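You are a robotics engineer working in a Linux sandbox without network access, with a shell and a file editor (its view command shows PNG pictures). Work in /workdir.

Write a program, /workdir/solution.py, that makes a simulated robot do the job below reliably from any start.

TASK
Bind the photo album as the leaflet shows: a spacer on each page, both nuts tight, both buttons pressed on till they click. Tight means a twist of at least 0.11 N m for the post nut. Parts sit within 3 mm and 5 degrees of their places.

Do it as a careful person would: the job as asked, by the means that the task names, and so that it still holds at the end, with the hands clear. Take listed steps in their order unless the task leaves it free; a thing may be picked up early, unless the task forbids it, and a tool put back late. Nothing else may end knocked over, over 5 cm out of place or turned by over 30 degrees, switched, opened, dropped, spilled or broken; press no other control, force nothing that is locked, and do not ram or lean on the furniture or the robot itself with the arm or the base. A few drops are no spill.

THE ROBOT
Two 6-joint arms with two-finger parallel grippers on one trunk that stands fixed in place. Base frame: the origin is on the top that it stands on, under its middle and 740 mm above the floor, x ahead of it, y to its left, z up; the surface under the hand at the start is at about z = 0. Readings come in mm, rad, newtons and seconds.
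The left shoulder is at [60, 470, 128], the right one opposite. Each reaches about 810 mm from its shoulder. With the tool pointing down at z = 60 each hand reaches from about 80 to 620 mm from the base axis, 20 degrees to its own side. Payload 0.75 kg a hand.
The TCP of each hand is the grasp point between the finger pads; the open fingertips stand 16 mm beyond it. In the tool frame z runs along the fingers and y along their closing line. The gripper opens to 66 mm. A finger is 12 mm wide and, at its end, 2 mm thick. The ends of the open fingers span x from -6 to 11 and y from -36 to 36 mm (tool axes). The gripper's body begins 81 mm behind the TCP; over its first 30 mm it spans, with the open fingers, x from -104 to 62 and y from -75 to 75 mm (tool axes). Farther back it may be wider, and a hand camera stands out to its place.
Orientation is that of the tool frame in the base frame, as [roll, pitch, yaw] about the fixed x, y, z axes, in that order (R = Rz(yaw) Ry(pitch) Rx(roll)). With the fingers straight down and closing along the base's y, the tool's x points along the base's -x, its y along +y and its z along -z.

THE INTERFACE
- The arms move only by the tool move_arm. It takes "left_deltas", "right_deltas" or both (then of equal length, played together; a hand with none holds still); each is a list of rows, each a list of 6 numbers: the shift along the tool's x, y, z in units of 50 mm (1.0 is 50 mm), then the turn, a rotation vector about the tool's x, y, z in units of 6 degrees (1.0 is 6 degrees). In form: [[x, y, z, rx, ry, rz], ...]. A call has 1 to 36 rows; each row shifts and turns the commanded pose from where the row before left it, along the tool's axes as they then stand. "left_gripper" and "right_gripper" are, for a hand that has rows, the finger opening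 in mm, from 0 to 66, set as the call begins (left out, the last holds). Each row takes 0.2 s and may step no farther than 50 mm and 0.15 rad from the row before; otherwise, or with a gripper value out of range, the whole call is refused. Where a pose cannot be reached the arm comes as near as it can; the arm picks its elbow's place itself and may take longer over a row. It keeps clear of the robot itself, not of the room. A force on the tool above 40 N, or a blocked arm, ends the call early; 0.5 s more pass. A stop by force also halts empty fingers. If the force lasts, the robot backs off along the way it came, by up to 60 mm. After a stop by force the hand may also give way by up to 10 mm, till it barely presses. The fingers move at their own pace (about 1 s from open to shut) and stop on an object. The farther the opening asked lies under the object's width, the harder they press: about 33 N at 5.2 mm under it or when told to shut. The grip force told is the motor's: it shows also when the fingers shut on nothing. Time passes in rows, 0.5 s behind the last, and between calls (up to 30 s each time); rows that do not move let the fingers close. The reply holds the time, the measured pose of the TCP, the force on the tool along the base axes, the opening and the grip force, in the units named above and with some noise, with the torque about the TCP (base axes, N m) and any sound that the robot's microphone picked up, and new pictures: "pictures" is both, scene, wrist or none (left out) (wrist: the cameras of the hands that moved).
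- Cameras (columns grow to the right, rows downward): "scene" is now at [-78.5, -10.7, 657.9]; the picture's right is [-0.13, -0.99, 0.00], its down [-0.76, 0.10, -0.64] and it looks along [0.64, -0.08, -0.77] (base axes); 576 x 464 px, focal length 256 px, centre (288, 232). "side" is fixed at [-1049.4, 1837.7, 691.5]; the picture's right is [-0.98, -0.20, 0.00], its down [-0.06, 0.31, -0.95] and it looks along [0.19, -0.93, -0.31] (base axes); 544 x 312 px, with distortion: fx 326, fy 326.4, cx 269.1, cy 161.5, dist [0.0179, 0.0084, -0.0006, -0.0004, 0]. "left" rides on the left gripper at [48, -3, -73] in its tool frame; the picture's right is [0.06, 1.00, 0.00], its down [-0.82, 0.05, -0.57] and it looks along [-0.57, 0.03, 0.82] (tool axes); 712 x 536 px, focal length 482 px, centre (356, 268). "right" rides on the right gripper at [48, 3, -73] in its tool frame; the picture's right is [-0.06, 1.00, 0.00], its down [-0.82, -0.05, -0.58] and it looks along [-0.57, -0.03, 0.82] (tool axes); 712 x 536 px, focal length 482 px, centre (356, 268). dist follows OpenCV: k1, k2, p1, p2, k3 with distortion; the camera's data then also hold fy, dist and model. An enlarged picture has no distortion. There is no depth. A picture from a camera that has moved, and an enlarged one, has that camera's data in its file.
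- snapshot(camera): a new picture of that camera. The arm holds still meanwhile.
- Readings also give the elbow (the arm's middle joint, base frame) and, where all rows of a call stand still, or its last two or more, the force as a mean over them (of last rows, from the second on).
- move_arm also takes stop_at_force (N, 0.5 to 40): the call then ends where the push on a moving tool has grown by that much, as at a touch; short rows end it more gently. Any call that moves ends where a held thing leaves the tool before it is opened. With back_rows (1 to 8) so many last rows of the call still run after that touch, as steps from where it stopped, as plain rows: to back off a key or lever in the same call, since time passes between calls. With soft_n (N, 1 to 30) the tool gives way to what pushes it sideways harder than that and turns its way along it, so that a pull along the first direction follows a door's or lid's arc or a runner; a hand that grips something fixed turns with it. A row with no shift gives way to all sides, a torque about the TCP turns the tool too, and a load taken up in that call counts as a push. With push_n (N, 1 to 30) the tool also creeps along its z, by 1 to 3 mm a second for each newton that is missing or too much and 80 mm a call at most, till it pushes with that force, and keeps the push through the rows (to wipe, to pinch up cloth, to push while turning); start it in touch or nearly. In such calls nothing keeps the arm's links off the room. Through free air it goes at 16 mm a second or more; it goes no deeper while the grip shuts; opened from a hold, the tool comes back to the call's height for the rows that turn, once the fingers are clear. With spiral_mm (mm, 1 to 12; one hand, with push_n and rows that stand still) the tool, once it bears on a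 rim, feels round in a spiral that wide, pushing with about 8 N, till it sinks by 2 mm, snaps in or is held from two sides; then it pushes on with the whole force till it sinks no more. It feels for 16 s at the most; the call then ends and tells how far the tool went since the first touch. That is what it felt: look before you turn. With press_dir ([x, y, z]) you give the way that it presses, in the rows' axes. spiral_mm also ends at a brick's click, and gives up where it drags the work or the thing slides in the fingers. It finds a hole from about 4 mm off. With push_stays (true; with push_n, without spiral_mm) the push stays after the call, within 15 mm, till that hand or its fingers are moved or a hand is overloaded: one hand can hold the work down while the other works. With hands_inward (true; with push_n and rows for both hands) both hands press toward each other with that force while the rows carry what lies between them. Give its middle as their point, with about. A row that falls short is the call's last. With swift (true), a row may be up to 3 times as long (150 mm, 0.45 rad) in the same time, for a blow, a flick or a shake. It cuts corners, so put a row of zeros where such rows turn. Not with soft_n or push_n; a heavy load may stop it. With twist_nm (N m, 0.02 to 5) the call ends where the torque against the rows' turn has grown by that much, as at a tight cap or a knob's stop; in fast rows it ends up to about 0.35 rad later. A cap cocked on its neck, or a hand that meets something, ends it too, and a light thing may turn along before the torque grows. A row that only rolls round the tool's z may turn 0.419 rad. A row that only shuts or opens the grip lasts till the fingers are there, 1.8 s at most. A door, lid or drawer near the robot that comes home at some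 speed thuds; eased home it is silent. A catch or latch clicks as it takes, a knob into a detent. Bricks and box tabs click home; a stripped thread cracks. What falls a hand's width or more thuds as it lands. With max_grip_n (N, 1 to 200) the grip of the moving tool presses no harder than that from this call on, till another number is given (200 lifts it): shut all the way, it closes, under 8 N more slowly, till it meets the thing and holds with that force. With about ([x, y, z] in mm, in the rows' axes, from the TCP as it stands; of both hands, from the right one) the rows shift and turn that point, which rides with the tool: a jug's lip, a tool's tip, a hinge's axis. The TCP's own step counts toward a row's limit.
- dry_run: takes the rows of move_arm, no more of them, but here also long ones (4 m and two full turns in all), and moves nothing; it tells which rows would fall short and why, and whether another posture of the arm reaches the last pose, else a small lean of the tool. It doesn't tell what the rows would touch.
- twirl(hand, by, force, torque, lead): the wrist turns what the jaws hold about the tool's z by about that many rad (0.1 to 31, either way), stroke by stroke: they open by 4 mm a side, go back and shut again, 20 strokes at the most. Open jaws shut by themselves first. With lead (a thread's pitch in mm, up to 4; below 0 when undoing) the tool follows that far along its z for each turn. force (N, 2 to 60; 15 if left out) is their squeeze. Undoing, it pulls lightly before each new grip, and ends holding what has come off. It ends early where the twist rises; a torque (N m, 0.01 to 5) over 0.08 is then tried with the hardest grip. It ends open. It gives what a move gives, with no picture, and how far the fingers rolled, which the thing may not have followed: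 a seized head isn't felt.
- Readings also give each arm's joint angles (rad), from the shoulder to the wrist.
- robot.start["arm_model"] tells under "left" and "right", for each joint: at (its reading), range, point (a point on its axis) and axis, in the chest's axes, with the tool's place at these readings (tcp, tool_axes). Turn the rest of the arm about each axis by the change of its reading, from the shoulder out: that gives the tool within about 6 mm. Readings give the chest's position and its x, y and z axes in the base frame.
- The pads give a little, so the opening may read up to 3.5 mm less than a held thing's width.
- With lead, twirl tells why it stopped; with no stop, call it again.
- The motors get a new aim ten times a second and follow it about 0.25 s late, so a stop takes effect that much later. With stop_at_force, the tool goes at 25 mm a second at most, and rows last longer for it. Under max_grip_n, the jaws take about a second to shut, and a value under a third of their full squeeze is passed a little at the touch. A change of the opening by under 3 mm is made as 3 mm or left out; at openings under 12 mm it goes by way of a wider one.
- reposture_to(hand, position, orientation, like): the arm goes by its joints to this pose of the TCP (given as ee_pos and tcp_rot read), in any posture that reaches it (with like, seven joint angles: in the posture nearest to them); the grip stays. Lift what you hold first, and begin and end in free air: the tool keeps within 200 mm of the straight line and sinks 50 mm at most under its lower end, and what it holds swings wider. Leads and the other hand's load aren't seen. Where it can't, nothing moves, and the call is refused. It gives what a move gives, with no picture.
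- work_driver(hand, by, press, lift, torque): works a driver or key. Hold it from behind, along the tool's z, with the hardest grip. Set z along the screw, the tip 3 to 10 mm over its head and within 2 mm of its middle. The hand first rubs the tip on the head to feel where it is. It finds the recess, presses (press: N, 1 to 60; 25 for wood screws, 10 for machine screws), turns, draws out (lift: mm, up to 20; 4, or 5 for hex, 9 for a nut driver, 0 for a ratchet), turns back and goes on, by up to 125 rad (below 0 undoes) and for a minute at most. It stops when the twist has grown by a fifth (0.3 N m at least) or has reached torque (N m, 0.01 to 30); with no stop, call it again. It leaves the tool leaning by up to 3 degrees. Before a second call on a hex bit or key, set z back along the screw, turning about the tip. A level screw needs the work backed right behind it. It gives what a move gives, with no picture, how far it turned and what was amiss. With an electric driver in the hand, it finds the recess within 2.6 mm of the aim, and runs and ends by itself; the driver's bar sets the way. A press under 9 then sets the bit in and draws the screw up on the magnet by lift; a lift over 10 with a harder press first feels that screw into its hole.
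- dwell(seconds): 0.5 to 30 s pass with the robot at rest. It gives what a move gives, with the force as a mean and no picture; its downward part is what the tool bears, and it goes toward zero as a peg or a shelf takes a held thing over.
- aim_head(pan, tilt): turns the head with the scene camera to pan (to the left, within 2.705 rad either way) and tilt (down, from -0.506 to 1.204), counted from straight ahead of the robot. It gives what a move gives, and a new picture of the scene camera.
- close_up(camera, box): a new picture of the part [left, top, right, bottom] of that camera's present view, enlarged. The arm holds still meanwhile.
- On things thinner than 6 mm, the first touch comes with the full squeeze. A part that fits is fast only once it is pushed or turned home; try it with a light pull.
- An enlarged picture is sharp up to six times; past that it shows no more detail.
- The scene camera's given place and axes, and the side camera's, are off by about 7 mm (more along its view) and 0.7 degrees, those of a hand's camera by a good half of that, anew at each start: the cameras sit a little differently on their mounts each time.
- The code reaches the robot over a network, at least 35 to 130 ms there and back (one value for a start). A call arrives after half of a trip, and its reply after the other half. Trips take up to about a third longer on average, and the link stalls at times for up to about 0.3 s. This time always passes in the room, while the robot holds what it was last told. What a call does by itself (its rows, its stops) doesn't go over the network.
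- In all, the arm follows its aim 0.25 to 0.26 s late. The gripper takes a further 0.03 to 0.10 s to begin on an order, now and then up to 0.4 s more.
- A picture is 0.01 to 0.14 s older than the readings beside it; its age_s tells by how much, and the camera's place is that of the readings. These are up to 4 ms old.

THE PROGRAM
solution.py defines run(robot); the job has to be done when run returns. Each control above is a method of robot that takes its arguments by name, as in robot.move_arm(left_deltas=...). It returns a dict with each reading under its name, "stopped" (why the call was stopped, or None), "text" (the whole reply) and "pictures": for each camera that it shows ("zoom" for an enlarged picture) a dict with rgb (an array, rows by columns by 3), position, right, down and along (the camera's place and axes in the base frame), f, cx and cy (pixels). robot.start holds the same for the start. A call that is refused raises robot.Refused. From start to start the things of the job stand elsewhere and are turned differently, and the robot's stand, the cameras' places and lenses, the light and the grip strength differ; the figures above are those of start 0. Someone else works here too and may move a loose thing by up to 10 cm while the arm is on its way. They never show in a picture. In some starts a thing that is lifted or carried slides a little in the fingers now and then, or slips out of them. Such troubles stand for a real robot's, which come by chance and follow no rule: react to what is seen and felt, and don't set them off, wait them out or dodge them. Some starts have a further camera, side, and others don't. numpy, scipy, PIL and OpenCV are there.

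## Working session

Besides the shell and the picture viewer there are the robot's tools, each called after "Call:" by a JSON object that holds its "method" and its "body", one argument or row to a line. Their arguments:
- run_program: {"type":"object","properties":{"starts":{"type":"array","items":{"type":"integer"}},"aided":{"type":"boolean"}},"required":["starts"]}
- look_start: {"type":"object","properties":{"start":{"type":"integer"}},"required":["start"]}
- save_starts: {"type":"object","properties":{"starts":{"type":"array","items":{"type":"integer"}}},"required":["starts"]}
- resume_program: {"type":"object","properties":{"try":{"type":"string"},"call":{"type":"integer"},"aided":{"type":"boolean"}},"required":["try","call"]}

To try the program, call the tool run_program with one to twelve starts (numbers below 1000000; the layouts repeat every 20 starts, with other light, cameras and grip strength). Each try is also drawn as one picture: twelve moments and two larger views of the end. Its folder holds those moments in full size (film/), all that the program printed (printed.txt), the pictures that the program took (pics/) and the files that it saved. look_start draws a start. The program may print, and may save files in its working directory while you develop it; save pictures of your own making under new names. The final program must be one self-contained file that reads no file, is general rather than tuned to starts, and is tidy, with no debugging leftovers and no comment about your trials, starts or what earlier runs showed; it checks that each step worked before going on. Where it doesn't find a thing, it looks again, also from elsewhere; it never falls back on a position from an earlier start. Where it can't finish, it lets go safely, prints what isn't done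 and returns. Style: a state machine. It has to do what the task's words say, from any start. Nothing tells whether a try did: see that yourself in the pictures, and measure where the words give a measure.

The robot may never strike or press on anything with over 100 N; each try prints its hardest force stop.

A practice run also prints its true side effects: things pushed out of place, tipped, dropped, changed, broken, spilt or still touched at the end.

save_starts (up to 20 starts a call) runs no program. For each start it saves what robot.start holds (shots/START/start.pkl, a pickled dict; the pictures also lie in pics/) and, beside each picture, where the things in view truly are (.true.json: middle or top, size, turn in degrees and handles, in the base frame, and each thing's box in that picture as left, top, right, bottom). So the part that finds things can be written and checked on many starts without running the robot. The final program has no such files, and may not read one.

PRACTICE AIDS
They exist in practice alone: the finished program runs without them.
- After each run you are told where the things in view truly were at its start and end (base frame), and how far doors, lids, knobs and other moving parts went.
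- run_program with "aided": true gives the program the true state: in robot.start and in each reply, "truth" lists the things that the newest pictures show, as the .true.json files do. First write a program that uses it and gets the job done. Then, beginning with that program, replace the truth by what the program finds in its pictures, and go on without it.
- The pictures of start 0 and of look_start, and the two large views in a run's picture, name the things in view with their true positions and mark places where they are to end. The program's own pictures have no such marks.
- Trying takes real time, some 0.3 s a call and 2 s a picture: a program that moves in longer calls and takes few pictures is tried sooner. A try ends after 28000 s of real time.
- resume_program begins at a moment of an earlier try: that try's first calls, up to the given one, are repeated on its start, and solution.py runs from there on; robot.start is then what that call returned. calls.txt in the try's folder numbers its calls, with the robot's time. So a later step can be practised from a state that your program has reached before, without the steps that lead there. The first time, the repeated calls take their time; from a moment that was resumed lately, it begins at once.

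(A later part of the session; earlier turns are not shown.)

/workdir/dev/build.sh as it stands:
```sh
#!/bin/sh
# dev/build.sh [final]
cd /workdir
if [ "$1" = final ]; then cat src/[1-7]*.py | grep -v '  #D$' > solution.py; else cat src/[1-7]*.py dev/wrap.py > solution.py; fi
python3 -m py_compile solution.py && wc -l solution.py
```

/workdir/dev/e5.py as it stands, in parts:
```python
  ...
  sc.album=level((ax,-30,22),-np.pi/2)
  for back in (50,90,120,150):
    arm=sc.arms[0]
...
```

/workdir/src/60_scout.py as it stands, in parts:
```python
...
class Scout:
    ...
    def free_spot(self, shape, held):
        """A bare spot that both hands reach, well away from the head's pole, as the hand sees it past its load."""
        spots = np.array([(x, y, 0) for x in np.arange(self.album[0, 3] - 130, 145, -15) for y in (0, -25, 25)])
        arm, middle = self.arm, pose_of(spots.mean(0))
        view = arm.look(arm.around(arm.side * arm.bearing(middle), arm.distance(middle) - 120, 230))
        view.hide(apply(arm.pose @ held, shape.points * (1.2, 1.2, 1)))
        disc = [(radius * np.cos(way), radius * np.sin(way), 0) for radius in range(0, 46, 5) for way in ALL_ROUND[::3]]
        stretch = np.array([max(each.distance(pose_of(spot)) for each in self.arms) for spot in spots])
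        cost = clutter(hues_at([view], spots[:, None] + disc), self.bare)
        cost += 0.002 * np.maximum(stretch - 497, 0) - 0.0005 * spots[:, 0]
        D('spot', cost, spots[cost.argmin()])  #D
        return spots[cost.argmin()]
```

```bash
cd /workdir/dev; sed -i 's/for back in (50,90,120,150)/for back in (25,10,0,-15)/' e5.py; python3 e5.py | tail -8
```

```text
375 25 [0.95 0.71 0.94 0.95 0.73 0.91 0.96 0.77 0.86 0.96 0.84 0.82 0.96 0.9  0.76 0.93 0.96 0.69 0.9  0.99 0.57]
375 10 [0.99 0.87 0.82 0.96 0.89 0.76 0.94 0.91 0.69 0.9  0.95 0.58 0.86 0.97 0.4  0.81 0.98 0.3  0.74 0.95 0.23]
375 0 [0.94 0.94 0.69 0.9  0.95 0.59 0.86 0.96 0.4  0.81 0.96 0.3  0.74 0.95 0.23 0.67 0.92 0.18 0.55 0.88 0.12]
375 -15 [0.81 0.98 0.31 0.75 0.95 0.24 0.67 0.92 0.18 0.55 0.88 0.13 0.36 0.83 0.09 0.28 0.78 0.05 0.21 0.72 0.02]
325 25 [0.96 0.76 0.88 0.96 0.8  0.83 0.97 0.86 0.79 0.96 0.91 0.74]
325 10 [0.94 0.9  0.7  0.91 0.93 0.62 0.88 0.97 0.44 0.84 0.98 0.35]
325 0 [0.88 0.96 0.4  0.82 0.96 0.33 0.78 0.96 0.25 0.71 0.95 0.2 ]
325 -15 [0.68 0.94 0.19 0.61 0.91 0.14 0.4  0.88 0.1  0.33 0.82 0.07]
```

```bash
cd /workdir; sed -i 's/arm.distance(middle) - 120, 230/arm.distance(middle) - 22, 230/' src/60_scout.py; dev/build.sh; python3 dev/flakes.py solution.py | head; cat dev/mock.py | head -30; (time python3 dev/mock.py 0.03) 2>&1 | tail -15; awk 'length>120 && !/#D$/' src/*.py
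```

```text
1645 solution.py
unused local inner disc_scores
unused local outer disc_scores
unused local index button_pose
unused local low fit_round
unused local high fit_round
unused local tilts fit_round
unused local posts strangeness
unused local x strangeness
unused local distance places_around
unused local bearing places_around
# crude smoke test: perfect arm, stubbed vision
import sys,pickle,random,numpy as np,io,contextlib
src=''.join(open(f).read() for f in sorted(__import__('glob').glob('/workdir/src/[1-7]*.py')))
G={'D':(print if len(sys.argv)>2 else lambda *a:None),'fmt':lambda s:s,'__name__':'m'}
import types; m=types.ModuleType('m'); sys.modules['m']=m; m.__dict__.update(G); exec(compile(src,'all.py','exec'),m.__dict__); G=m.__dict__
open('/tmp/all.py','w').write(src)
from scipy.spatial.transform import Rotation as R
st=pickle.load(open('/workdir/shots/0/start.pkl','rb')); P=float(sys.argv[1]); random.seed(int(P*1000))
class Refused(Exception): pass
class Robot:
    Refused=Refused; start=st
    def __init__(s):
        s.ch={h:G['Chain'](st,h) for h in('left','right')}; s.q={h:np.array(st[h+'_joint angles'])[G['JOINTS']] for h in s.ch}
        s.p={h:s.ch[h].forward(s.q[h])[0] for h in s.ch}; s.w={h:66. for h in s.ch}; s.n=0; s.t=0
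    def reply(s,**k):
        r=dict(st,text='',stopped=None,clock=s.t); r.update(k)
        for h in s.ch:
            q=s.ch[h].inverse(s.p[h],s.q[h]); s.q[h]=s.q[h] if q is None else q
            r[h+'_ee_pos']=s.p[h][:3,3]; r[h+'_tcp_rot']=R.from_matrix(s.p[h][:3,:3]).as_euler('xyz'); r[h+'_joint angles']=np.insert(s.q[h],2,0)
            W=B.part.shape.width if B and B.todo else 0
            r[h+'_gripper_width']=max(s.w[h],W-1); r[h+'_gripper_force']=10*(s.w[h]<W-1)*(random.random()>P/3)
        return r
    def move_arm(s,**k):
        s.n+=1; s.t+=.5
        for h in s.ch:
            for row in k.get(h+'_deltas',()):
                row=np.array(row)*G['ROW_UNITS']; s.t+=.2
                assert np.isfinite(row).all() and np.linalg.norm(row[:3])<=50 and (np.linalg.norm(row[3:])<=.15 or abs(row[5])<=.419 and not row[:5].any()),row
                pv=G['shift'](*k.get('about',())); s.p[h]=s.p[h]@pv@G['step_pose'](row)@np.linalg.inv(pv)
                q=s.ch[h].inverse(s.p[h],s.q[h]); s.q[h]=s.q[h] if q is None else q
the right nut, thread: it has left the fingers
The album is bound.
537 722.7000000000185

real	0m12.761s
user	0m12.314s
sys	0m0.296s
```

Call:
{"method": "run_program", "body": {
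  "starts": [41,38,48,51,23,25,26,31,34,36,37,55],
  "aided": true
}}

```text
start 41: the program ran to its end; ended at 840 s after 451 calls; force stops 0; side effects: none; picture: runs/032_start41/film.png
truly, at the start (base frame, mm): album page middle [306.0, -205.0, 19.0], turned -87.0 degrees; spacer strip middle [359.0, 467.0, 18.0], turned 0.0 degrees; album page middle [225.0, 297.0, 19.0], turned -90.0 degrees; spacer strip middle [359.0, 437.0, 18.0], turned 0.0 degrees; album page middle [405.0, 298.0, 19.0], turned -90.0 degrees; spacer strip middle [359.0, 407.0, 18.0], turned 0.0 degrees; album page middle [217.0, -210.0, 19.0], turned -87.0 degrees; spacer strip middle [357.0, -319.0, 18.0], turned 3.0 degrees; album page middle [315.0, 297.0, 19.0], turned -90.0 degrees; spacer strip middle [360.0, -361.0, 18.0], turned 3.0 degrees; front cover middle [396.0, -200.0, 21.0], turned -87.0 degrees; post nut middle [246.0, 445.0, 14.0], turned -90.0 degrees; post nut middle [34.0, 226.0, 7.0], turned 50.0 degrees; snap button middle [248.0, -348.0, 13.0], turned -87.0 degrees; snap button middle [60.0, -181.0, 6.0], turned 9.0 degrees; back cover middle [325.0, 20.0, 39.0], turned -90.0 degrees
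truly, at the end (base frame, mm): album page middle [389.0, 76.0, 22.0], turned 0.0 degrees; spacer strip middle [389.0, 98.0, 23.0], turned 0.0 degrees; album page middle [390.0, 76.0, 27.0], turned 1.0 degrees; spacer strip middle [347.0, 19.0, 35.0], turned -91.0 degrees; album page middle [405.0, 298.0, 19.0], turned -90.0 degrees; spacer strip middle [370.0, 12.0, 29.0], turned -77.0 degrees; album page middle [217.0, -210.0, 19.0], turned -87.0 degrees; spacer strip middle [349.0, 15.0, 37.0], turned 90.0 degrees; album page middle [315.0, 297.0, 19.0], turned -90.0 degrees; spacer strip middle [349.0, 16.0, 40.0], turned 90.0 degrees; front cover middle [396.0, -200.0, 21.0], turned -87.0 degrees; post nut middle [246.0, 445.0, 14.0], turned -90.0 degrees; post nut middle [34.0, 226.0, 7.0], turned 50.0 degrees; snap button middle [248.0, -348.0, 13.0], turned -87.0 degrees; snap button middle [60.0, -181.0, 6.0], turned 9.0 degrees; left page board middle [314.0, 345.0, 8.0], turned -90.0 degrees
the spacer on the red page, thread: it is not seen in the fingers
the spacer on the orange page, thread: it does not go on
Not done: the spacer on the orange page, the yellow page, the spacer on the yellow page, the green page, the spacer on the green page, the purple page, the spacer on the purple page, the front cover, the left nut, the right nut, the red button, the yellow button.

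start 38: the program ran to its end; ended at 1239 s after 773 calls; force stops 0; side effects: none; picture: runs/032_start38/film.png
truly, at the start (base frame, mm): album page middle [360.0, -282.0, 19.0], turned -90.0 degrees; spacer strip middle [405.0, 392.0, 18.0], turned 0.0 degrees; album page middle [270.0, 222.0, 19.0], turned -90.0 degrees; spacer strip middle [405.0, 362.0, 18.0], turned 0.0 degrees; album page middle [450.0, 222.0, 19.0], turned -90.0 degrees; spacer strip middle [405.0, 332.0, 18.0], turned 0.0 degrees; album page middle [270.0, -282.0, 19.0], turned -90.0 degrees; spacer strip middle [405.0, -398.0, 18.0], turned 0.0 degrees; album page middle [360.0, 222.0, 19.0], turned -90.0 degrees; spacer strip middle [405.0, -440.0, 18.0], turned 0.0 degrees; front cover middle [450.0, -282.0, 21.0], turned -90.0 degrees; post nut middle [292.0, 370.0, 14.0], turned -90.0 degrees; post nut middle [173.0, 207.0, 7.0], turned -127.0 degrees; snap button middle [335.0, -479.0, 6.0], turned -57.0 degrees; snap button middle [165.0, -231.0, 6.0], turned -178.0 degrees; back cover middle [375.0, -30.0, 39.0], turned -90.0 degrees
truly, at the end (base frame, mm): album page middle [376.0, -30.0, 24.0], turned -90.0 degrees; spacer strip middle [397.0, -30.0, 35.0], turned -90.0 degrees; album page middle [375.0, -30.0, 29.0], turned -90.0 degrees; spacer strip middle [397.0, -31.0, 40.0], turned -90.0 degrees; album page middle [375.0, -30.0, 34.0], turned -90.0 degrees; spacer strip middle [397.0, -29.0, 45.0], turned -90.0 degrees; album page middle [376.0, -30.0, 39.0], turned -90.0 degrees; spacer strip middle [398.0, -30.0, 25.0], turned 90.0 degrees; album page middle [376.0, -30.0, 44.0], turned -90.0 degrees; spacer strip middle [398.0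, -30.0, 30.0], turned 90.0 degrees; front cover middle [375.0, -29.0, 51.0], turned -90.0 degrees; post nut middle [398.0, 30.0, 57.0], turned 160.0 degrees; post nut middle [398.0, -90.0, 57.0], turned -164.0 degrees; snap button middle [364.0, 29.0, 56.0], turned 179.0 degrees; snap button middle [364.0, -87.0, 56.0], turned 116.0 degrees; right page board middle [360.0, -330.0, 8.0], turned -90.0 degrees
the yellow page, pick: stopped in row 3 (left hand): the held thing left the tool; the commanded pose is now the measured one
the front cover, pick: stopped in row 3 (right hand): the held thing left the tool; the commanded pose is now the measured one
the left nut, tighten: it still runs free
The album is bound.

start 48: the program ran to its end; ended at 1320 s after 796 calls; force stops 0; side effects: none; picture: runs/032_start48/film.png
truly, at the start (base frame, mm): album page middle [350.0, -235.0, 19.0], turned -87.0 degrees; spacer strip middle [405.0, 433.0, 18.0], turned 1.0 degrees; album page middle [274.0, 260.0, 19.0], turned -89.0 degrees; spacer strip middle [406.0, 403.0, 18.0], turned 1.0 degrees; album page middle [454.0, 264.0, 19.0], turned -89.0 degrees; spacer strip middle [407.0, 373.0, 18.0], turned 1.0 degrees; album page middle [260.0, -240.0, 19.0], turned -87.0 degrees; spacer strip middle [400.0, -349.0, 18.0], turned 3.0 degrees; album page middle [364.0, 262.0, 19.0], turned -89.0 degrees; spacer strip middle [403.0, -391.0, 18.0], turned 3.0 degrees; front cover middle [440.0, -230.0, 21.0], turned -87.0 degrees; post nut middle [293.0, 408.0, 14.0], turned -89.0 degrees; post nut middle [216.0, 279.0, 9.0], turned 17.0 degrees; snap button middle [290.0, -433.0, 10.0], turned 106.0 degrees; snap button middle [52.0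, -165.0, 6.0], turned 67.0 degrees; back cover middle [375.0, 20.0, 39.0], turned -90.0 degrees
truly, at the end (base frame, mm): album page middle [376.0, 21.0, 24.0], turned -90.0 degrees; spacer strip middle [397.0, 20.0, 45.0], turned -90.0 degrees; album page middle [376.0, 21.0, 29.0], turned -90.0 degrees; spacer strip middle [398.0, 20.0, 40.0], turned -90.0 degrees; album page middle [376.0, 21.0, 34.0], turned -91.0 degrees; spacer strip middle [398.0, 20.0, 35.0], turned -90.0 degrees; album page middle [376.0, 21.0, 39.0], turned -90.0 degrees; spacer strip middle [398.0, 20.0, 30.0], turned 90.0 degrees; album page middle [376.0, 20.0, 44.0], turned -90.0 degrees; spacer strip middle [398.0, 20.0, 25.0], turned 90.0 degrees; front cover middle [376.0, 20.0, 51.0], turned -90.0 degrees; post nut middle [398.0, 80.0, 57.0], turned 151.0 degrees; post nut middle [398.0, -40.0, 57.0], turned -174.0 degrees; snap button middle [366.0, 78.0, 56.0], turned 163.0 degrees; snap button middle [365.0, -38.0, 56.0], turned -23.0 degrees; right page board middle [352.0, -283.0, 8.0], turned -87.0 degrees
the spacer on the red page, pick: stopped in row 4 (right hand): the held thing left the tool; the commanded pose is now the measured one
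the spacer on the yellow page, pick: it has left the fingers
The album is bound.

start 51: the program ran to its end; ended at 1257 s after 752 calls; force stops 0; side effects: none; picture: runs/032_start51/film.png
truly, at the start (base frame, mm): album page middle [355.0, -291.0, 19.0], turned -92.0 degrees; spacer strip middle [411.0, 393.0, 18.0], turned -1.0 degrees; album page middle [274.0, 225.0, 19.0], turned -91.0 degrees; spacer strip middle [411.0, 363.0, 18.0], turned -1.0 degrees; album page middle [454.0, 223.0, 19.0], turned -91.0 degrees; spacer strip middle [410.0, 333.0, 18.0], turned -1.0 degrees; album page middle [266.0, -288.0, 19.0], turned -92.0 degrees; spacer strip middle [397.0, -408.0, 18.0], turned -2.0 degrees; album page middle [364.0, 224.0, 19.0], turned -91.0 degrees; spacer strip middle [396.0, -450.0, 18.0], turned -2.0 degrees; front cover middle [445.0, -294.0, 21.0], turned -92.0 degrees; post nut middle [298.0, 373.0, 14.0], turned -91.0 degrees; post nut middle [120.0, 154.0, 7.0], turned 151.0 degrees; snap button middle [331.0, -485.0, 10.0], turned 169.0 degrees; snap button middle [115.0, -267.0, 6.0], turned 78.0 degrees; back cover middle [375.0, -30.0, 39.0], turned -90.0 degrees
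truly, at the end (base frame, mm): album page middle [376.0, -30.0, 24.0], turned -90.0 degrees; spacer strip middle [397.0, -30.0, 25.0], turned -90.0 degrees; album page middle [375.0, -29.0, 29.0], turned -90.0 degrees; spacer strip middle [398.0, -30.0, 30.0], turned -90.0 degrees; album page middle [376.0, -29.0, 34.0], turned -90.0 degrees; spacer strip middle [397.0, -29.0, 35.0], turned -90.0 degrees; album page middle [376.0, -30.0, 39.0], turned -90.0 degrees; spacer strip middle [397.0, -30.0, 45.0], turned 90.0 degrees; album page middle [375.0, -30.0, 44.0], turned -90.0 degrees; spacer strip middle [397.0, -30.0, 40.0], turned 90.0 degrees; front cover middle [375.0, -30.0, 51.0], turned -90.0 degrees; post nut middle [398.0, 30.0, 57.0], turned 167.0 degrees; post nut middle [398.0, -90.0, 57.0], turned 130.0 degrees; snap button middle [364.0, 28.0, 56.0], turned -45.0 degrees; snap button middle [365.0, -88.0, 56.0], turned 8.0 degrees; right page board middle [354.0, -339.0, 8.0], turned -92.0 degrees
the orange page, pick: it has left the fingers
The album is bound.

start 23: the program ran to its end; ended at 1247 s after 761 calls; force stops 0; side effects: none; picture: runs/032_start23/film.png
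truly, at the start (base frame, mm): album page middle [342.0, -280.0, 19.0], turned -82.0 degrees; spacer strip middle [405.0, 392.0, 18.0], turned 0.0 degrees; album page middle [270.0, 222.0, 19.0], turned -90.0 degrees; spacer strip middle [405.0, 362.0, 18.0], turned 0.0 degrees; album page middle [450.0, 222.0, 19.0], turned -90.0 degrees; spacer strip middle [405.0, 332.0, 18.0], turned 0.0 degrees; album page middle [253.0, -292.0, 19.0], turned -82.0 degrees; spacer strip middle [402.0, -389.0, 18.0], turned 8.0 degrees; album page middle [360.0, 222.0, 19.0], turned -90.0 degrees; spacer strip middle [408.0, -430.0, 18.0], turned 8.0 degrees; front cover middle [432.0, -268.0, 21.0], turned -82.0 degrees; post nut middle [292.0, 370.0, 14.0], turned -90.0 degrees; post nut middle [78.0, 307.0, 7.0], turned -131.0 degrees; snap button middle [329.0, -479.0, 9.0], turned -34.0 degrees; snap button middle [107.0, -334.0, 6.0], turned -99.0 degrees; back cover middle [375.0, -30.0, 39.0], turned -90.0 degrees
truly, at the end (base frame, mm): album page middle [376.0, -31.0, 24.0], turned -90.0 degrees; spacer strip middle [397.0, -30.0, 25.0], turned -90.0 degrees; album page middle [376.0, -30.0, 29.0], turned -90.0 degrees; spacer strip middle [398.0, -30.0, 30.0], turned -90.0 degrees; album page middle [376.0, -30.0, 34.0], turned -90.0 degrees; spacer strip middle [397.0, -30.0, 35.0], turned -90.0 degrees; album page middle [376.0, -30.0, 39.0], turned -90.0 degrees; spacer strip middle [397.0, -30.0, 40.0], turned 90.0 degrees; album page middle [376.0, -30.0, 44.0], turned -90.0 degrees; spacer strip middle [397.0, -31.0, 45.0], turned 90.0 degrees; front cover middle [376.0, -31.0, 51.0], turned -90.0 degrees; post nut middle [397.0, 30.0, 57.0], turned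 163.0 degrees; post nut middle [397.0, -90.0, 57.0], turned 153.0 degrees; snap button middle [365.0, 27.0, 56.0], turned -173.0 degrees; snap button middle [365.0, -89.0, 56.0], turned -171.0 degrees; right page board middle [349.0, -327.0, 8.0], turned -82.0 degrees
the right nut, pick: it is no longer there
The album is bound.

start 25: the program ran to its end; ended at 1168 s after 708 calls; force stops 0; side effects: none; picture: runs/032_start25/film.png
truly, at the start (base frame, mm): album page middle [349.0, -288.0, 19.0], turned -84.0 degrees; spacer strip middle [410.0, 409.0, 18.0], turned -3.0 degrees; album page middle [266.0, 246.0, 19.0], turned -93.0 degrees; spacer strip middle [408.0, 379.0, 18.0], turned -3.0 degrees; album page middle [446.0, 237.0, 19.0], turned -93.0 degrees; spacer strip middle [407.0, 349.0, 18.0], turned -3.0 degrees; album page middle [259.0, -296.0, 19.0], turned -84.0 degrees; spacer strip middle [405.0, -399.0, 18.0], turned 6.0 degrees; album page middle [356.0, 242.0, 19.0], turned -93.0 degrees; spacer strip middle [409.0, -441.0, 18.0], turned 6.0 degrees; front cover middle [438.0, -279.0, 21.0], turned -84.0 degrees; post nut middle [296.0, 393.0, 14.0], turned -93.0 degrees; post nut middle [171.0, 341.0, 7.0], turned 114.0 degrees; snap button middle [297.0, -433.0, 13.0], turned -84.0 degrees; snap button middle [248.0, -468.0, 13.0], turned 96.0 degrees; right page board middle [354.0, -336.0, 8.0], turned -84.0 degrees
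truly, at the end (base frame, mm): album page middle [376.0, -30.0, 24.0], turned -90.0 degrees; spacer strip middle [398.0, -29.0, 25.0], turned -90.0 degrees; album page middle [376.0, -30.0, 29.0], turned -90.0 degrees; spacer strip middle [398.0, -30.0, 35.0], turned -90.0 degrees; album page middle [376.0, -30.0, 34.0], turned -90.0 degrees; spacer strip middle [397.0, -29.0, 45.0], turned -90.0 degrees; album page middle [376.0, -30.0, 39.0], turned -90.0 degrees; spacer strip middle [398.0, -29.0, 30.0], turned 90.0 degrees; album page middle [376.0, -30.0, 44.0], turned -90.0 degrees; spacer strip middle [398.0, -30.0, 40.0], turned 90.0 degrees; front cover middle [376.0, -29.0, 51.0], turned -90.0 degrees; post nut middle [398.0, 30.0, 57.0], turned 157.0 degrees; post nut middle [398.0, -90.0, 57.0], turned 24.0 degrees; snap button middle [366.0, 29.0, 56.0], turned 59.0 degrees; snap button middle [365.0, -87.0, 56.0], turned 13.0 degrees; right page board middle [353.0, -335.0, 8.0], turned -84.0 degrees
the right nut, pick: it is no longer there
The album is bound.

start 26: the program ran to its end; ended at 1224 s after 749 calls; force stops 1, the hardest at 46 N; side effects: none; picture: runs/032_start26/film.png
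truly, at the start (base frame, mm): album page middle [305.0, -258.0, 19.0], turned -86.0 degrees; spacer strip middle [355.0, 442.0, 18.0], turned 0.0 degrees; album page middle [220.0, 272.0, 19.0], turned -90.0 degrees; spacer strip middle [355.0, 412.0, 18.0], turned 0.0 degrees; album page middle [400.0, 272.0, 19.0], turned -90.0 degrees; spacer strip middle [355.0, 382.0, 18.0], turned 0.0 degrees; album page middle [215.0, -264.0, 19.0], turned -86.0 degrees; spacer strip middle [357.0, -371.0, 18.0], turned 4.0 degrees; album page middle [310.0, 272.0, 19.0], turned -90.0 degrees; spacer strip middle [360.0, -413.0, 18.0], turned 4.0 degrees; front cover middle [395.0, -253.0, 21.0], turned -86.0 degrees; post nut middle [243.0, 443.0, 14.0], turned 73.0 degrees; post nut middle [158.0, 366.0, 7.0], turned 56.0 degrees; snap button middle [248.0, -402.0, 13.0], turned -86.0 degrees; snap button middle [108.0, -173.0, 6.0], turned 85.0 degrees; back cover middle [325.0, 20.0, 39.0], turned -90.0 degrees
truly, at the end (base frame, mm): album page middle [326.0, 21.0, 24.0], turned -90.0 degrees; spacer strip middle [348.0, 21.0, 30.0], turned -90.0 degrees; album page middle [326.0, 20.0, 29.0], turned -90.0 degrees; spacer strip middle [348.0, 20.0, 25.0], turned -90.0 degrees; album page middle [326.0, 21.0, 34.0], turned -90.0 degrees; spacer strip middle [348.0, 21.0, 35.0], turned -90.0 degrees; album page middle [326.0, 20.0, 39.0], turned -91.0 degrees; spacer strip middle [348.0, 21.0, 45.0], turned 90.0 degrees; album page middle [326.0, 21.0, 44.0], turned -90.0 degrees; spacer strip middle [347.0, 20.0, 40.0], turned 90.0 degrees; front cover middle [326.0, 20.0, 51.0], turned -90.0 degrees; post nut middle [348.0, 80.0, 57.0], turned 42.0 degrees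; post nut middle [348.0, -40.0, 57.0], turned 81.0 degrees; snap button middle [316.0, 78.0, 56.0], turned 45.0 degrees; snap button middle [315.0, -38.0, 56.0], turned -1.0 degrees; right page board middle [308.0, -306.0, 8.0], turned -86.0 degrees
the right nut, pick: the fingers do not come down beside it
The album is bound.

start 31: the program ran to its end; ended at 1226 s after 740 calls; force stops 0; side effects: none; picture: runs/032_start31/film.png
truly, at the start (base frame, mm): album page middle [355.0, -291.0, 19.0], turned -92.0 degrees; spacer strip middle [411.0, 393.0, 18.0], turned -1.0 degrees; album page middle [274.0, 225.0, 19.0], turned -91.0 degrees; spacer strip middle [411.0, 363.0, 18.0], turned -1.0 degrees; album page middle [454.0, 222.0, 19.0], turned -91.0 degrees; spacer strip middle [411.0, 333.0, 18.0], turned -1.0 degrees; album page middle [265.0, -288.0, 19.0], turned -92.0 degrees; spacer strip middle [397.0, -409.0, 18.0], turned -2.0 degrees; album page middle [364.0, 224.0, 19.0], turned -91.0 degrees; spacer strip middle [395.0, -451.0, 18.0], turned -2.0 degrees; front cover middle [445.0, -294.0, 21.0], turned -92.0 degrees; post nut middle [298.0, 373.0, 14.0], turned -91.0 degrees; post nut middle [120.0, 154.0, 7.0], turned 151.0 degrees; snap button middle [331.0, -485.0, 10.0], turned 169.0 degrees; snap button middle [115.0, -268.0, 6.0], turned 78.0 degrees; back cover middle [375.0, -30.0, 39.0], turned -90.0 degrees
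truly, at the end (base frame, mm): album page middle [376.0, -30.0, 24.0], turned -90.0 degrees; spacer strip middle [397.0, -31.0, 30.0], turned -90.0 degrees; album page middle [376.0, -31.0, 29.0], turned -90.0 degrees; spacer strip middle [398.0, -31.0, 25.0], turned -90.0 degrees; album page middle [376.0, -30.0, 34.0], turned -90.0 degrees; spacer strip middle [398.0, -31.0, 35.0], turned -90.0 degrees; album page middle [376.0, -31.0, 39.0], turned -90.0 degrees; spacer strip middle [398.0, -30.0, 40.0], turned 90.0 degrees; album page middle [375.0, -31.0, 44.0], turned -90.0 degrees; spacer strip middle [398.0, -30.0, 45.0], turned 90.0 degrees; front cover middle [375.0, -31.0, 51.0], turned -90.0 degrees; post nut middle [398.0, 30.0, 57.0], turned 155.0 degrees; post nut middle [398.0, -90.0, 57.0], turned 129.0 degrees; snap button middle [364.0, 27.0, 56.0], turned 31.0 degrees; snap button middle [365.0, -89.0, 56.0], turned 8.0 degrees; right page board middle [354.0, -339.0, 8.0], turned -92.0 degrees
The album is bound.

start 34: the program ran to its end; ended at 1200 s after 724 calls; force stops 0; side effects: none; picture: runs/032_start34/film.png
truly, at the start (base frame, mm): album page middle [360.0, -282.0, 19.0], turned -90.0 degrees; spacer strip middle [407.0, 376.0, 18.0], turned -2.0 degrees; album page middle [265.0, 212.0, 19.0], turned -92.0 degrees; spacer strip middle [405.0, 346.0, 18.0], turned -2.0 degrees; album page middle [445.0, 205.0, 19.0], turned -92.0 degrees; spacer strip middle [404.0, 316.0, 18.0], turned -2.0 degrees; album page middle [270.0, -282.0, 19.0], turned -90.0 degrees; spacer strip middle [405.0, -398.0, 18.0], turned 0.0 degrees; album page middle [355.0, 208.0, 19.0], turned -92.0 degrees; spacer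 strip middle [405.0, -440.0, 18.0], turned 0.0 degrees; front cover middle [450.0, -282.0, 21.0], turned -90.0 degrees; post nut middle [293.0, 359.0, 14.0], turned -92.0 degrees; post nut middle [166.0, 161.0, 7.0], turned -8.0 degrees; snap button middle [294.0, -422.0, 13.0], turned -90.0 degrees; snap button middle [168.0, -365.0, 6.0], turned -74.0 degrees; back cover middle [375.0, -30.0, 39.0], turned -90.0 degrees
truly, at the end (base frame, mm): album page middle [373.0, -30.0, 26.0], turned -90.0 degrees; album page middle [374.0, -30.0, 30.0], turned -90.0 degrees; spacer strip middle [396.0, -29.0, 40.0], turned -89.0 degrees; album page middle [374.0, -30.0, 35.0], turned -90.0 degrees; spacer strip middle [397.0, -30.0, 45.0], turned -90.0 degrees; album page middle [374.0, -29.0, 40.0], turned -89.0 degrees; spacer strip middle [396.0, -30.0, 25.0], turned 90.0 degrees; album page middle [375.0, -30.0, 45.0], turned -90.0 degrees; spacer strip middle [396.0, -30.0, 30.0], turned 90.0 degrees; front cover middle [375.0, -30.0, 53.0], turned -90.0 degrees; post nut middle [397.0, 30.0, 57.0], turned 147.0 degrees; post nut middle [397.0, -90.0, 57.0], turned -143.0 degrees; snap button middle [364.0, 28.0, 58.0], turned 49.0 degrees; snap button middle [364.0, -88.0, 58.0], turned -118.0 degrees; right page board middle [360.0, -330.0, 8.0], turned -90.0 degrees; left page board middle [357.0, 256.0, 8.0], turned -92.0 degrees
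the right nut, pick: stopped in row 4 (left hand): the held thing left the tool; the commanded pose is now the measured one
The album is bound.

start 36: the program ran to its end; ended at 1216 s after 778 calls; force stops 0; side effects: none; picture: runs/032_start36/film.png
truly, at the start (base frame, mm): album page middle [363.0, -255.0, 19.0], turned -89.0 degrees; spacer strip middle [405.0, 392.0, 18.0], turned 0.0 degrees; album page middle [270.0, 222.0, 19.0], turned -90.0 degrees; spacer strip middle [405.0, 362.0, 18.0], turned 0.0 degrees; album page middle [450.0, 222.0, 19.0], turned -90.0 degrees; spacer strip middle [405.0, 332.0, 18.0], turned 0.0 degrees; album page middle [273.0, -256.0, 19.0], turned -89.0 degrees; spacer strip middle [409.0, -371.0, 18.0], turned 1.0 degrees; album page middle [360.0, 222.0, 19.0], turned -90.0 degrees; spacer strip middle [409.0, -413.0, 18.0], turned 1.0 degrees; front cover middle [453.0, -254.0, 21.0], turned -89.0 degrees; post nut middle [292.0, 370.0, 14.0], turned -90.0 degrees; post nut middle [98.0, 327.0, 7.0], turned -103.0 degrees; snap button middle [298.0, -396.0, 13.0], turned -89.0 degrees; snap button middle [230.0, -425.0, 13.0], turned 7.0 degrees; back cover middle [375.0, -30.0, 39.0], turned -90.0 degrees
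truly, at the end (base frame, mm): album page middle [376.0, -30.0, 24.0], turned -90.0 degrees; spacer strip middle [398.0, -31.0, 25.0], turned -90.0 degrees; album page middle [376.0, -31.0, 29.0], turned -90.0 degrees; spacer strip middle [398.0, -31.0, 30.0], turned -90.0 degrees; album page middle [376.0, -31.0, 34.0], turned -90.0 degrees; spacer strip middle [397.0, -30.0, 35.0], turned -90.0 degrees; album page middle [376.0, -30.0, 39.0], turned -90.0 degrees; spacer strip middle [398.0, -31.0, 45.0], turned 90.0 degrees; album page middle [376.0, -30.0, 44.0], turned -90.0 degrees; spacer strip middle [398.0, -31.0, 40.0], turned 90.0 degrees; front cover middle [375.0, -31.0, 51.0], turned -90.0 degrees; post nut middle [398.0, 30.0, 57.0], turned 160.0 degrees; post nut middle [398.0, -90.0, 57.0], turned 141.0 degrees; snap button middle [364.0, 27.0, 56.0], turned 27.0 degrees; snap button middle [364.0, -89.0, 56.0], turned -28.0 degrees; right page board middle [363.0, -303.0, 8.0], turned -89.0 degrees
the orange page, lower: stopped in row 1 (left hand): the held thing left the tool; the commanded pose is now the measured one
the orange page, lower: stopped in row 1 (left hand): the held thing left the tool; the commanded pose is now the measured one
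the yellow page, lower: stopped in row 1 (left hand): the held thing left the tool; the commanded pose is now the measured one
The album is bound.

start 37: the program ran to its end; ended at 1184 s after 693 calls; force stops 0; side effects: none; picture: runs/032_start37/film.png
truly, at the start (base frame, mm): album page middle [356.0, -284.0, 19.0], turned -93.0 degrees; spacer strip middle [405.0, 392.0, 18.0], turned 0.0 degrees; album page middle [270.0, 222.0, 19.0], turned -90.0 degrees; spacer strip middle [405.0, 362.0, 18.0], turned 0.0 degrees; album page middle [450.0, 222.0, 19.0], turned -90.0 degrees; spacer strip middle [405.0, 332.0, 18.0], turned 0.0 degrees; album page middle [266.0, -280.0, 19.0], turned -93.0 degrees; spacer strip middle [395.0, -402.0, 18.0], turned -3.0 degrees; album page middle [360.0, 222.0, 19.0], turned -90.0 degrees; spacer strip middle [393.0, -444.0, 18.0], turned -3.0 degrees; front cover middle [445.0, -289.0, 21.0], turned -93.0 degrees; post nut middle [290.0, 419.0, 8.0], turned -76.0 degrees; post nut middle [112.0, 308.0, 7.0], turned 123.0 degrees; snap button middle [346.0, -480.0, 9.0], turned 75.0 degrees; snap button middle [119.0, -275.0, 6.0], turned -36.0 degrees; back cover middle [375.0, -30.0, 39.0], turned -90.0 degrees
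truly, at the end (base frame, mm): album page middle [368.0, -29.0, 26.0], turned -91.0 degrees; spacer strip middle [391.0, -29.0, 25.0], turned -91.0 degrees; album page middle [369.0, -29.0, 31.0], turned -91.0 degrees; spacer strip middle [392.0, -29.0, 30.0], turned -91.0 degrees; album page middle [370.0, -29.0, 36.0], turned -92.0 degrees; spacer strip middle [392.0, -30.0, 35.0], turned -92.0 degrees; album page middle [370.0, -30.0, 41.0], turned -92.0 degrees; spacer strip middle [392.0, -31.0, 40.0], turned 88.0 degrees; album page middle [371.0, -30.0, 46.0], turned -92.0 degrees; spacer strip middle [393.0, -31.0, 45.0], turned 89.0 degrees; front cover middle [371.0, -30.0, 53.0], turned -91.0 degrees; post nut middle [394.0, 30.0, 57.0], turned -119.0 degrees; post nut middle [391.0, -90.0, 57.0], turned 89.0 degrees; snap button middle [362.0, 28.0, 58.0], turned 127.0 degrees; snap button middle [359.0, -88.0, 58.0], turned -117.0 degrees; right page board middle [353.0, -332.0, 8.0], turned -93.0 degrees
the purple page, pick: stopped in row 3 (left hand): the held thing left the tool; the commanded pose is now the measured one
The album is bound.

start 55: the program ran to its end; ended at 1100 s after 672 calls; force stops 0; side effects: none; picture: runs/032_start55/film.png
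truly, at the start (base frame, mm): album page middle [334.0, -309.0, 19.0], turned -98.0 degrees; spacer strip middle [413.0, 395.0, 18.0], turned 0.0 degrees; album page middle [278.0, 225.0, 19.0], turned -90.0 degrees; spacer strip middle [413.0, 365.0, 18.0], turned 0.0 degrees; album page middle [458.0, 225.0, 19.0], turned -90.0 degrees; spacer strip middle [413.0, 335.0, 18.0], turned 0.0 degrees; album page middle [245.0, -297.0, 19.0], turned -98.0 degrees; spacer strip middle [363.0, -430.0, 18.0], turned -8.0 degrees; album page middle [368.0, 225.0, 19.0], turned -90.0 degrees; spacer strip middle [358.0, -472.0, 18.0], turned -8.0 degrees; front cover middle [423.0, -321.0, 21.0], turned -98.0 degrees; post nut middle [300.0, 373.0, 14.0], turned -90.0 degrees; post nut middle [117.0, 207.0, 7.0], turned 150.0 degrees; snap button middle [477.0, -354.0, 9.0], turned -106.0 degrees; snap button middle [237.0, -480.0, 13.0], turned 30.0 degrees; back cover middle [375.0, -30.0, 39.0], turned -90.0 degrees
truly, at the end (base frame, mm): album page middle [376.0, -30.0, 24.0], turned -90.0 degrees; spacer strip middle [397.0, -29.0, 35.0], turned -90.0 degrees; album page middle [375.0, -30.0, 29.0], turned -90.0 degrees; spacer strip middle [397.0, -29.0, 40.0], turned -90.0 degrees; album page middle [376.0, -29.0, 34.0], turned -90.0 degrees; spacer strip middle [398.0, -29.0, 45.0], turned -90.0 degrees; album page middle [375.0, -29.0, 39.0], turned -90.0 degrees; spacer strip middle [398.0, -30.0, 25.0], turned 90.0 degrees; album page middle [376.0, -29.0, 44.0], turned -90.0 degrees; front cover middle [376.0, -29.0, 51.0], turned -91.0 degrees; post nut middle [398.0, 30.0, 57.0], turned 152.0 degrees; post nut middle [398.0, -90.0, 57.0], turned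 123.0 degrees; snap button middle [365.0, 29.0, 56.0], turned -69.0 degrees; snap button middle [364.0, -87.0, 56.0], turned -21.0 degrees; right page board middle [328.0, -357.0, 8.0], turned -98.0 degrees; left page board middle [368.0, 273.0, 8.0], turned -90.0 degrees
The album is bound.
```

```bash
cd /workdir; cp solution.py bak/sol_032.py; python3 dev/c3.py 032; awk '/== PICK the red page/{p=1} p' runs/032_start41/dbg.txt | head -120 | cut -c1-170
```

```text
032_start23 l 33.3 F2185(289/297)* s2196(11/39):0.23 s2200(4/2)*
032_start23 r 32.6 F2189(290/293)* s2208(19/39):0.21 s2211(3/39):0.17 s2212(1/24)*
032_start25 l 33.4 F2191(292/290)* s2199(8/39):0.18 s2202(4/39):0.24 s2203(1/8)*
032_start25 r 33.0 F2198(304/307)* s2200(2/16)*
032_start26 l 32.8 F2196(290/294)* s2200(4/35)*
032_start26 r 32.7 F2187(289/294)* s2202(16/39):0.14 s2211(9/39):0.26 s2214(3/39):0.27 s2214(0/11)*
032_start31 l 24.8 F2188(292/315):0.24 F2186(-2/60)* s2191(6/39):0.19 s2194(4/39):0.16 s2195(2/39):0.19 s2198(3/39):0.16
032_start31 r 24.5 F2193(298/316):0.22 F2201(8/131)* s2203(2/39):0.22 s2204(1/39):0.17 s2205(1/39):0.16 s2207(2/39):0.12
032_start34 l 27.3 F2194(296/316):0.21 F2207(13/11)* s2209(1/24)*
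032_start34 r 26.6 F2204(307/316):0.28 F2198(-6/11)* s2205(8/39):0.19 s2207(2/10)*
032_start36 l 26.6 F2196(295/315)* s2200(4/11)*
032_start36 r 26.9 F2204(300/307)* s2208(4/39)*
032_start37 l 32.5 F2194(297/300)* s2198(4/8)*
032_start37 r 33.2 F2196(309/313)* s2209(13/34)*
032_start38 l 24.6 F2195(198/218)* s2200(5/39):0.21 s2203(3/39):0.25 s2204(1/10)*
032_start38 r 24.1 F2201(307/315):0.21 F2209(8/74)* s2211(2/32)*
032_start48 l 22.0 F2182(290/316):0.19 F2198(16/148)* s2200(2/39):0.14 s2201(1/39):0.13 s2202(1/39):0.14 s2203(1/39):0.16
032_start48 r 22.2 F2191(287/315):0.23 F2205(14/170)* s2206(1/39):0.24 s2207(1/39):0.24 s2209(1/39):0.18 s2210(1/39):0.24
032_start51 l 25.9 F2191(301/305)* s2193(2/39):0.20 s2195(2/39):0.21 s2196(2/39):0.19 s2197(2/39):0.18
032_start51 r 26.1 F2198(301/316):0.24 F2201(3/165)* s2202(1/39):0.22 s2203(1/39):0.20 s2205(2/39):0.20 s2207(2/39):0.18
032_start55 l 32.9 F2191(292/295)* s2202(12/12)*
032_start55 r 32.5 F2198(296/295)* s2207(9/9)*
[47] == PICK the red page clock 133.0
[48]     sink [ 1.15  0.36 20.57] [ 2.3 -0.5  2.5]
[49]     sink [-0.5   0.21 14.24] [1.4 0.1 2.8]
[50]     sink [-0.29  0.63  8.63] [0.1 1.5 1.3]
[51]     sink [ 0.47 -0.32  5.23] [ 0.1 -0.2  2.1]
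[52]     sink [-0.06  0.31  2.11] [0.7 0.4 2.9]
[53]     sink [-0.15  0.22 -0.7 ] [ 0.6 -0.1  2.4]
[53] down [-0.15  0.22 -0.7 ] [ 0.6 -0.1  2.4]
[54] shut 57.5 18.5 [-0.23  0.12 -1.09]
[54]     rise from [ 307.99 -242.73   28.44] 48.44 [0.4 1.2 3.7] [ -3.95  -5.24 -10.43   1.43  -1.07  -0.  ]
[55]     rise [ 307.04 -243.1    50.38] [-0.5  0.4 -4.6]
[56] == THREAD the red page clock 142.4
[58] held 0.98 161 0.84 [-0.32 -0.16 -0.19 -0.04  0.08 -0.  ] 57.5 18.4
[59]     sink [ 0.72 -0.69 13.76] [0.1 1.3 2.3]
[60]     sink [ 0.09 -0.42  5.18] [0.6 3.1 1.5]
[61]     sink [0.46 0.21 3.68] [0.9 3.5 2.5]
[62]     sink [ 0.23 -0.72  0.88] [1.4 2.6 1. ]
[63] held 0.96 159 0.92 [ 0.03  0.    0.1  -0.03  0.06 -0.02] 57.5 18.9
[63]   holes [ 0.39 -0.86 -3.79  0.07 -0.85 -2.9 ] [ True  True] [0.2 2.3 1.9]
[63] == LOWER the red page clock 150.4
[64]     sink [-0.32 -0.23 21.44] [-1.9 -1.2  2.1]
[65]     sink [ 0.19  0.39 15.14] [1.4 1.7 1.9]
[66]     sink [-0.01  0.12  9.13] [0.7 1.8 1.7]
[67]     sink [0.4  0.53 5.73] [0.5 1.2 1.8]
[68]     sink [0.1  0.14 2.53] [-0.2  0.8  2.7]
[69]     sink [ 0.03 -0.01 -1.37] [1.  2.3 1.7]
[69] lowered [ 0.03 -0.01 -1.37] [1.  2.3 1.7]
[69]     rise from [324.36 -17.87  39.42] 64.42 [1.  2.3 1.7] [ -3.06  -1.91 -12.12   0.76  -1.2   -0.  ]
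[70]     rise [323.33 -18.45  61.08] [ 0.4  0.6 -3.7]
[71]     rise [323.43 -18.77  65.68] [ 0.2 -0.5 -3.9]
[71] == CHECK the red page clock 158.2
[72] seat 0.9 188 0.85 red [-0.09  0.02 -0.18 -0.49  0.22  0.22]
[72] == LOCATE the spacer on the red page clock 159.6
[75] examine the spacer on the red page [357.5 478.   19.5] -> 0.97 93 1.0 kraft [358.38 477.23  19.72] 0.18 0.16
[75] == PICK the spacer on the red page clock 169.0
[76]     sink [-0.16 -0.44 20.94] [1.3 1.  3.2]
[77]     sink [-0.09 -0.48 14.02] [1.3 1.3 2.3]
[78]     sink [-0.41 -0.42  8.67] [ 0.8 -0.3  2.6]
[79]     sink [ 0.51 -0.54  5.9 ] [ 0.1 -1.   2. ]
[80]     sink [-0.61  0.37  1.98] [-0.5  1.5  2.4]
[81]     sink [ 0.44  0.54 -0.01] [ 0.6 -0.1  2.4]
[81] down [ 0.44  0.54 -0.01] [ 0.6 -0.1  2.4]
[82] shut 13.1 15.6 [ 0.4   0.43 -0.92]
[82]     rise from [310.86 477.41  28.29] 48.29 [-1.5  0.1  3. ] [-4.85 -0.04 -6.93  0.02 -1.4  -0.01]
[83]     rise [309.25 477.76  49.85] [-0.7  1.7 -4.4]
[84] == THREAD the spacer on the red page clock 178.8
[86] held 0.27 22 0.23 [ 0.25  0.94  0.47 -0.78  5.62  1.57] 13.6 19.1
[86] SETBACK it is not seen in the fingers
[86] == RECOVER the spacer on the red page clock 183.8
[86]     rise from [349.72  78.2   92.16] 100.99 [1.8 1.2 2.9] [ -2.82   2.13 -15.14  -1.05  -1.49  -0.01]
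[87]     rise [348.83  77.66  99.04] [ 3.  -1.6 -3.4]
[88]     rise [348.55  78.04 103.14] [ 2.1 -0.8 -4.2]
[88] == SET_DOWN the spacer on the red page clock 186.0
[91]     sink [ 0.53 -0.41 15.33] [ 0.7 -0.4  2.9]
[92]     sink [0.28 0.71 9.22] [0.8 0.4 3.2]
[93]     sink [-0.17  1.09  5.62] [ 0.6 -0.2  3.8]
[94]     sink [ 0.37 -0.25  2.78] [ 0.9 -0.1  3.2]
[95]     sink [ 0.14 -0.4   0.36] [ 0.3 -1.2  6.9]
[95] set [ 0.14 -0.4   0.36] [ 0.3 -1.2  6.9] 179.39 0.37 0.02
[95]     rise from [311.06 476.82  28.89] 58.89 [ 0.3 -1.2  6.9] [ -8.92  -0.16 -10.66   0.04  -2.26   0.  ]
[96]     rise [312.   477.21  62.22] [-0.1 -1.6 -3.7]
[96] == LOCATE the spacer on the red page clock 197.9
[98] examine the spacer on the red page [358.38 477.23  19.72] -> 0.99 95 1.0 kraft [359.51 477.85  19.7 ] 0.41 1.0
[98] == PICK the spacer on the red page clock 200.9
[99]     sink [-0.45 -0.65 19.48] [ 0.4 -1.2  3.4]
[100]     sink [ 0.42 -0.7  12.36] [ 1.  -2.1  2.1]
[101]     sink [-0.89  0.79  7.21] [-0.8  0.1  2.2]
[102]     sink [-0.88  0.57  3.98] [-1.   0.6  2.3]
[103]     sink [ 1.91 -1.09  1.25] [ 1.4 -1.7  2.8]
[104]     sink [-0.1  -0.87 -1.3 ] [ 2.  -0.9  2.3]
[104] down [-0.1  -0.87 -1.3 ] [ 2.  -0.9  2.3]
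[105] shut 13.3 19.4 [-0.74  0.55 -2.17]
[105]     rise from [310.94 477.57  27.  ] 47.0 [-0.7  0.7  3.6] [-5.76 -0.11 -7.58  0.02 -1.55  0.01]
[106]     rise [310.13 477.71  49.44] [-0.8  0.6 -3.1]
[107] == THREAD the spacer on the red page clock 210.2
[109] held 0.96 77 0.93 [-0.41  0.16  1.1  -1.28  0.57 -0.22] 13.3 19.2
[110]     sink [-0.59  0.97 15.14] [-1.8  1.9  1.3]
[111]     sink [ 0.52 -0.96 10.69] [ 1.1 -1.6  2.4]
[112]     sink [-0.6   0.29  6.31] [ 0.5 -1.5  3.4]
[113]     sink [-0.73  0.24  1.98] [-0.5  0.7  2.3]
[114]     sink [-0.04 -0.26 -0.76] [-0.7  0.7  2.3]
[115] held 0.94 75 0.93 [ 0.46  0.11 -0.79 -0.32 -0.51 -0.05] 13.3 19.2
[115]   holes [ 0.14 -0.64 -5.28  0.13 -0.63 -6.24] [ True  True] [-1.   0.4  2.2]
[115] == LOWER the spacer on the red page clock 220.7
[116]     sink [ 0.84 -0.93 13.13] [-0.1 -1.7  3.2]
[117]     sink [ 0.52 -0.72  7.35] [ 0.7 -1.4  2.4]
[118]     sink [ 0.82 -1.    5.26] [-0.3  0.1  3.2]
[119]     sink [-0.    0.45  0.79] [0.8 0.2 1.3]
[119] lowered [-0.    0.45  0.79] [0.8 0.2 1.3]
[119]     rise from [346.24  79.25  46.65] 71.65 [0.8 0.2 1.3] [ -2.7    1.95 -11.03  -0.75  -1.04  -0.  ]
[120]     rise [345.3   81.06  67.21] [ 0.1 -0.9 -3.8]
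[121]     rise [345.21  81.43  73.19] [-0.2 -1.1 -3.8]
[121] == CHECK the spacer on the red page clock 226.9
[122] seat 0.98 96 1.0 kraft [-0.27  0.54 -0.08 -0.86  0.04 -0.16]
[122] == LOCATE the orange page clock 228.1
[124] examine the orange page [224.  307.   18.5] -> 0.98 202 1.0 orange [223.97 306.89  19.36] 0.03 -89.91
[124] == PICK the orange page clock 237.0
[125]     sink [ 0.62 -0.42 19.94] [0.6 0.2 3. ]
[126]     sink [-0.22 -0.07 13.62] [1.6 0.7 3.8]
[127]     sink [ 0.03 -0.22  7.79] [0.5 0.2 3. ]
[128]     sink [-0.08 -0.42  5.42] [0.  0.  3.3]
[129]     sink [ 0.12 -0.52  2.75] [ 0.  -1.5  2.8]
[130]     sink [ 0.28 -0.27 -1.08] [1.5 1.6 2.6]
[130] down [ 0.28 -0.27 -1.08] [1.5 1.6 2.6]
[131] shut 57.5 18.7 [-0.17  0.52 -1.56]
[131]     rise from [223.82 355.32  28.29] 48.29 [ 2.7 -0.3  2. ] [-3.7   4.72 -5.9  -1.05 -0.81  0.01]
[132]     rise [222.77 355.74  50.51] [-0.6 -1.  -3.6]
[133] == THREAD the orange page clock 246.9
[135] held 0.98 167 1.0 [-0.4   0.03  0.1  -0.01 -0.17  0.31] 57.5 18.5
[136]     sink [ 1.73  0.56 13.15] [ 0.9 -1.2  2. ]
[137]     sink [ 0.37 -0.21  8.49] [-0.2 -0.7  3.1]
[138]     sink [0.14 0.34 4.47] [ 0.  -0.4  2.7]
[139]     sink [0.33 0.25 2.18] [-0.6 -1.   2.4]
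[140]     sink [ 0.32 -0.24 -0.81] [ 0.7 -2.   2.1]
[141] held 0.96 164 0.92 [-0.    0.01  0.01  0.04  0.03 -0.  ] 57.5 19.3
[141]   holes [ 0.3  -0.14 -4.93  0.36 -0.14 -5.22] [ True  True] [ 0.1 -0.7  2.1]
[141] == LOWER the orange page clock 256.1
[142]     sink [ 1.03 -0.36 16.67] [ 0.3 -0.4  6.8]
[143]     sink [ 0.96 -1.05 13.75] [-0.1 -0.2  9.4]
[144]     sink [-0.58 -0.08  1.67] [-0.2 -1.1  3.3]
```

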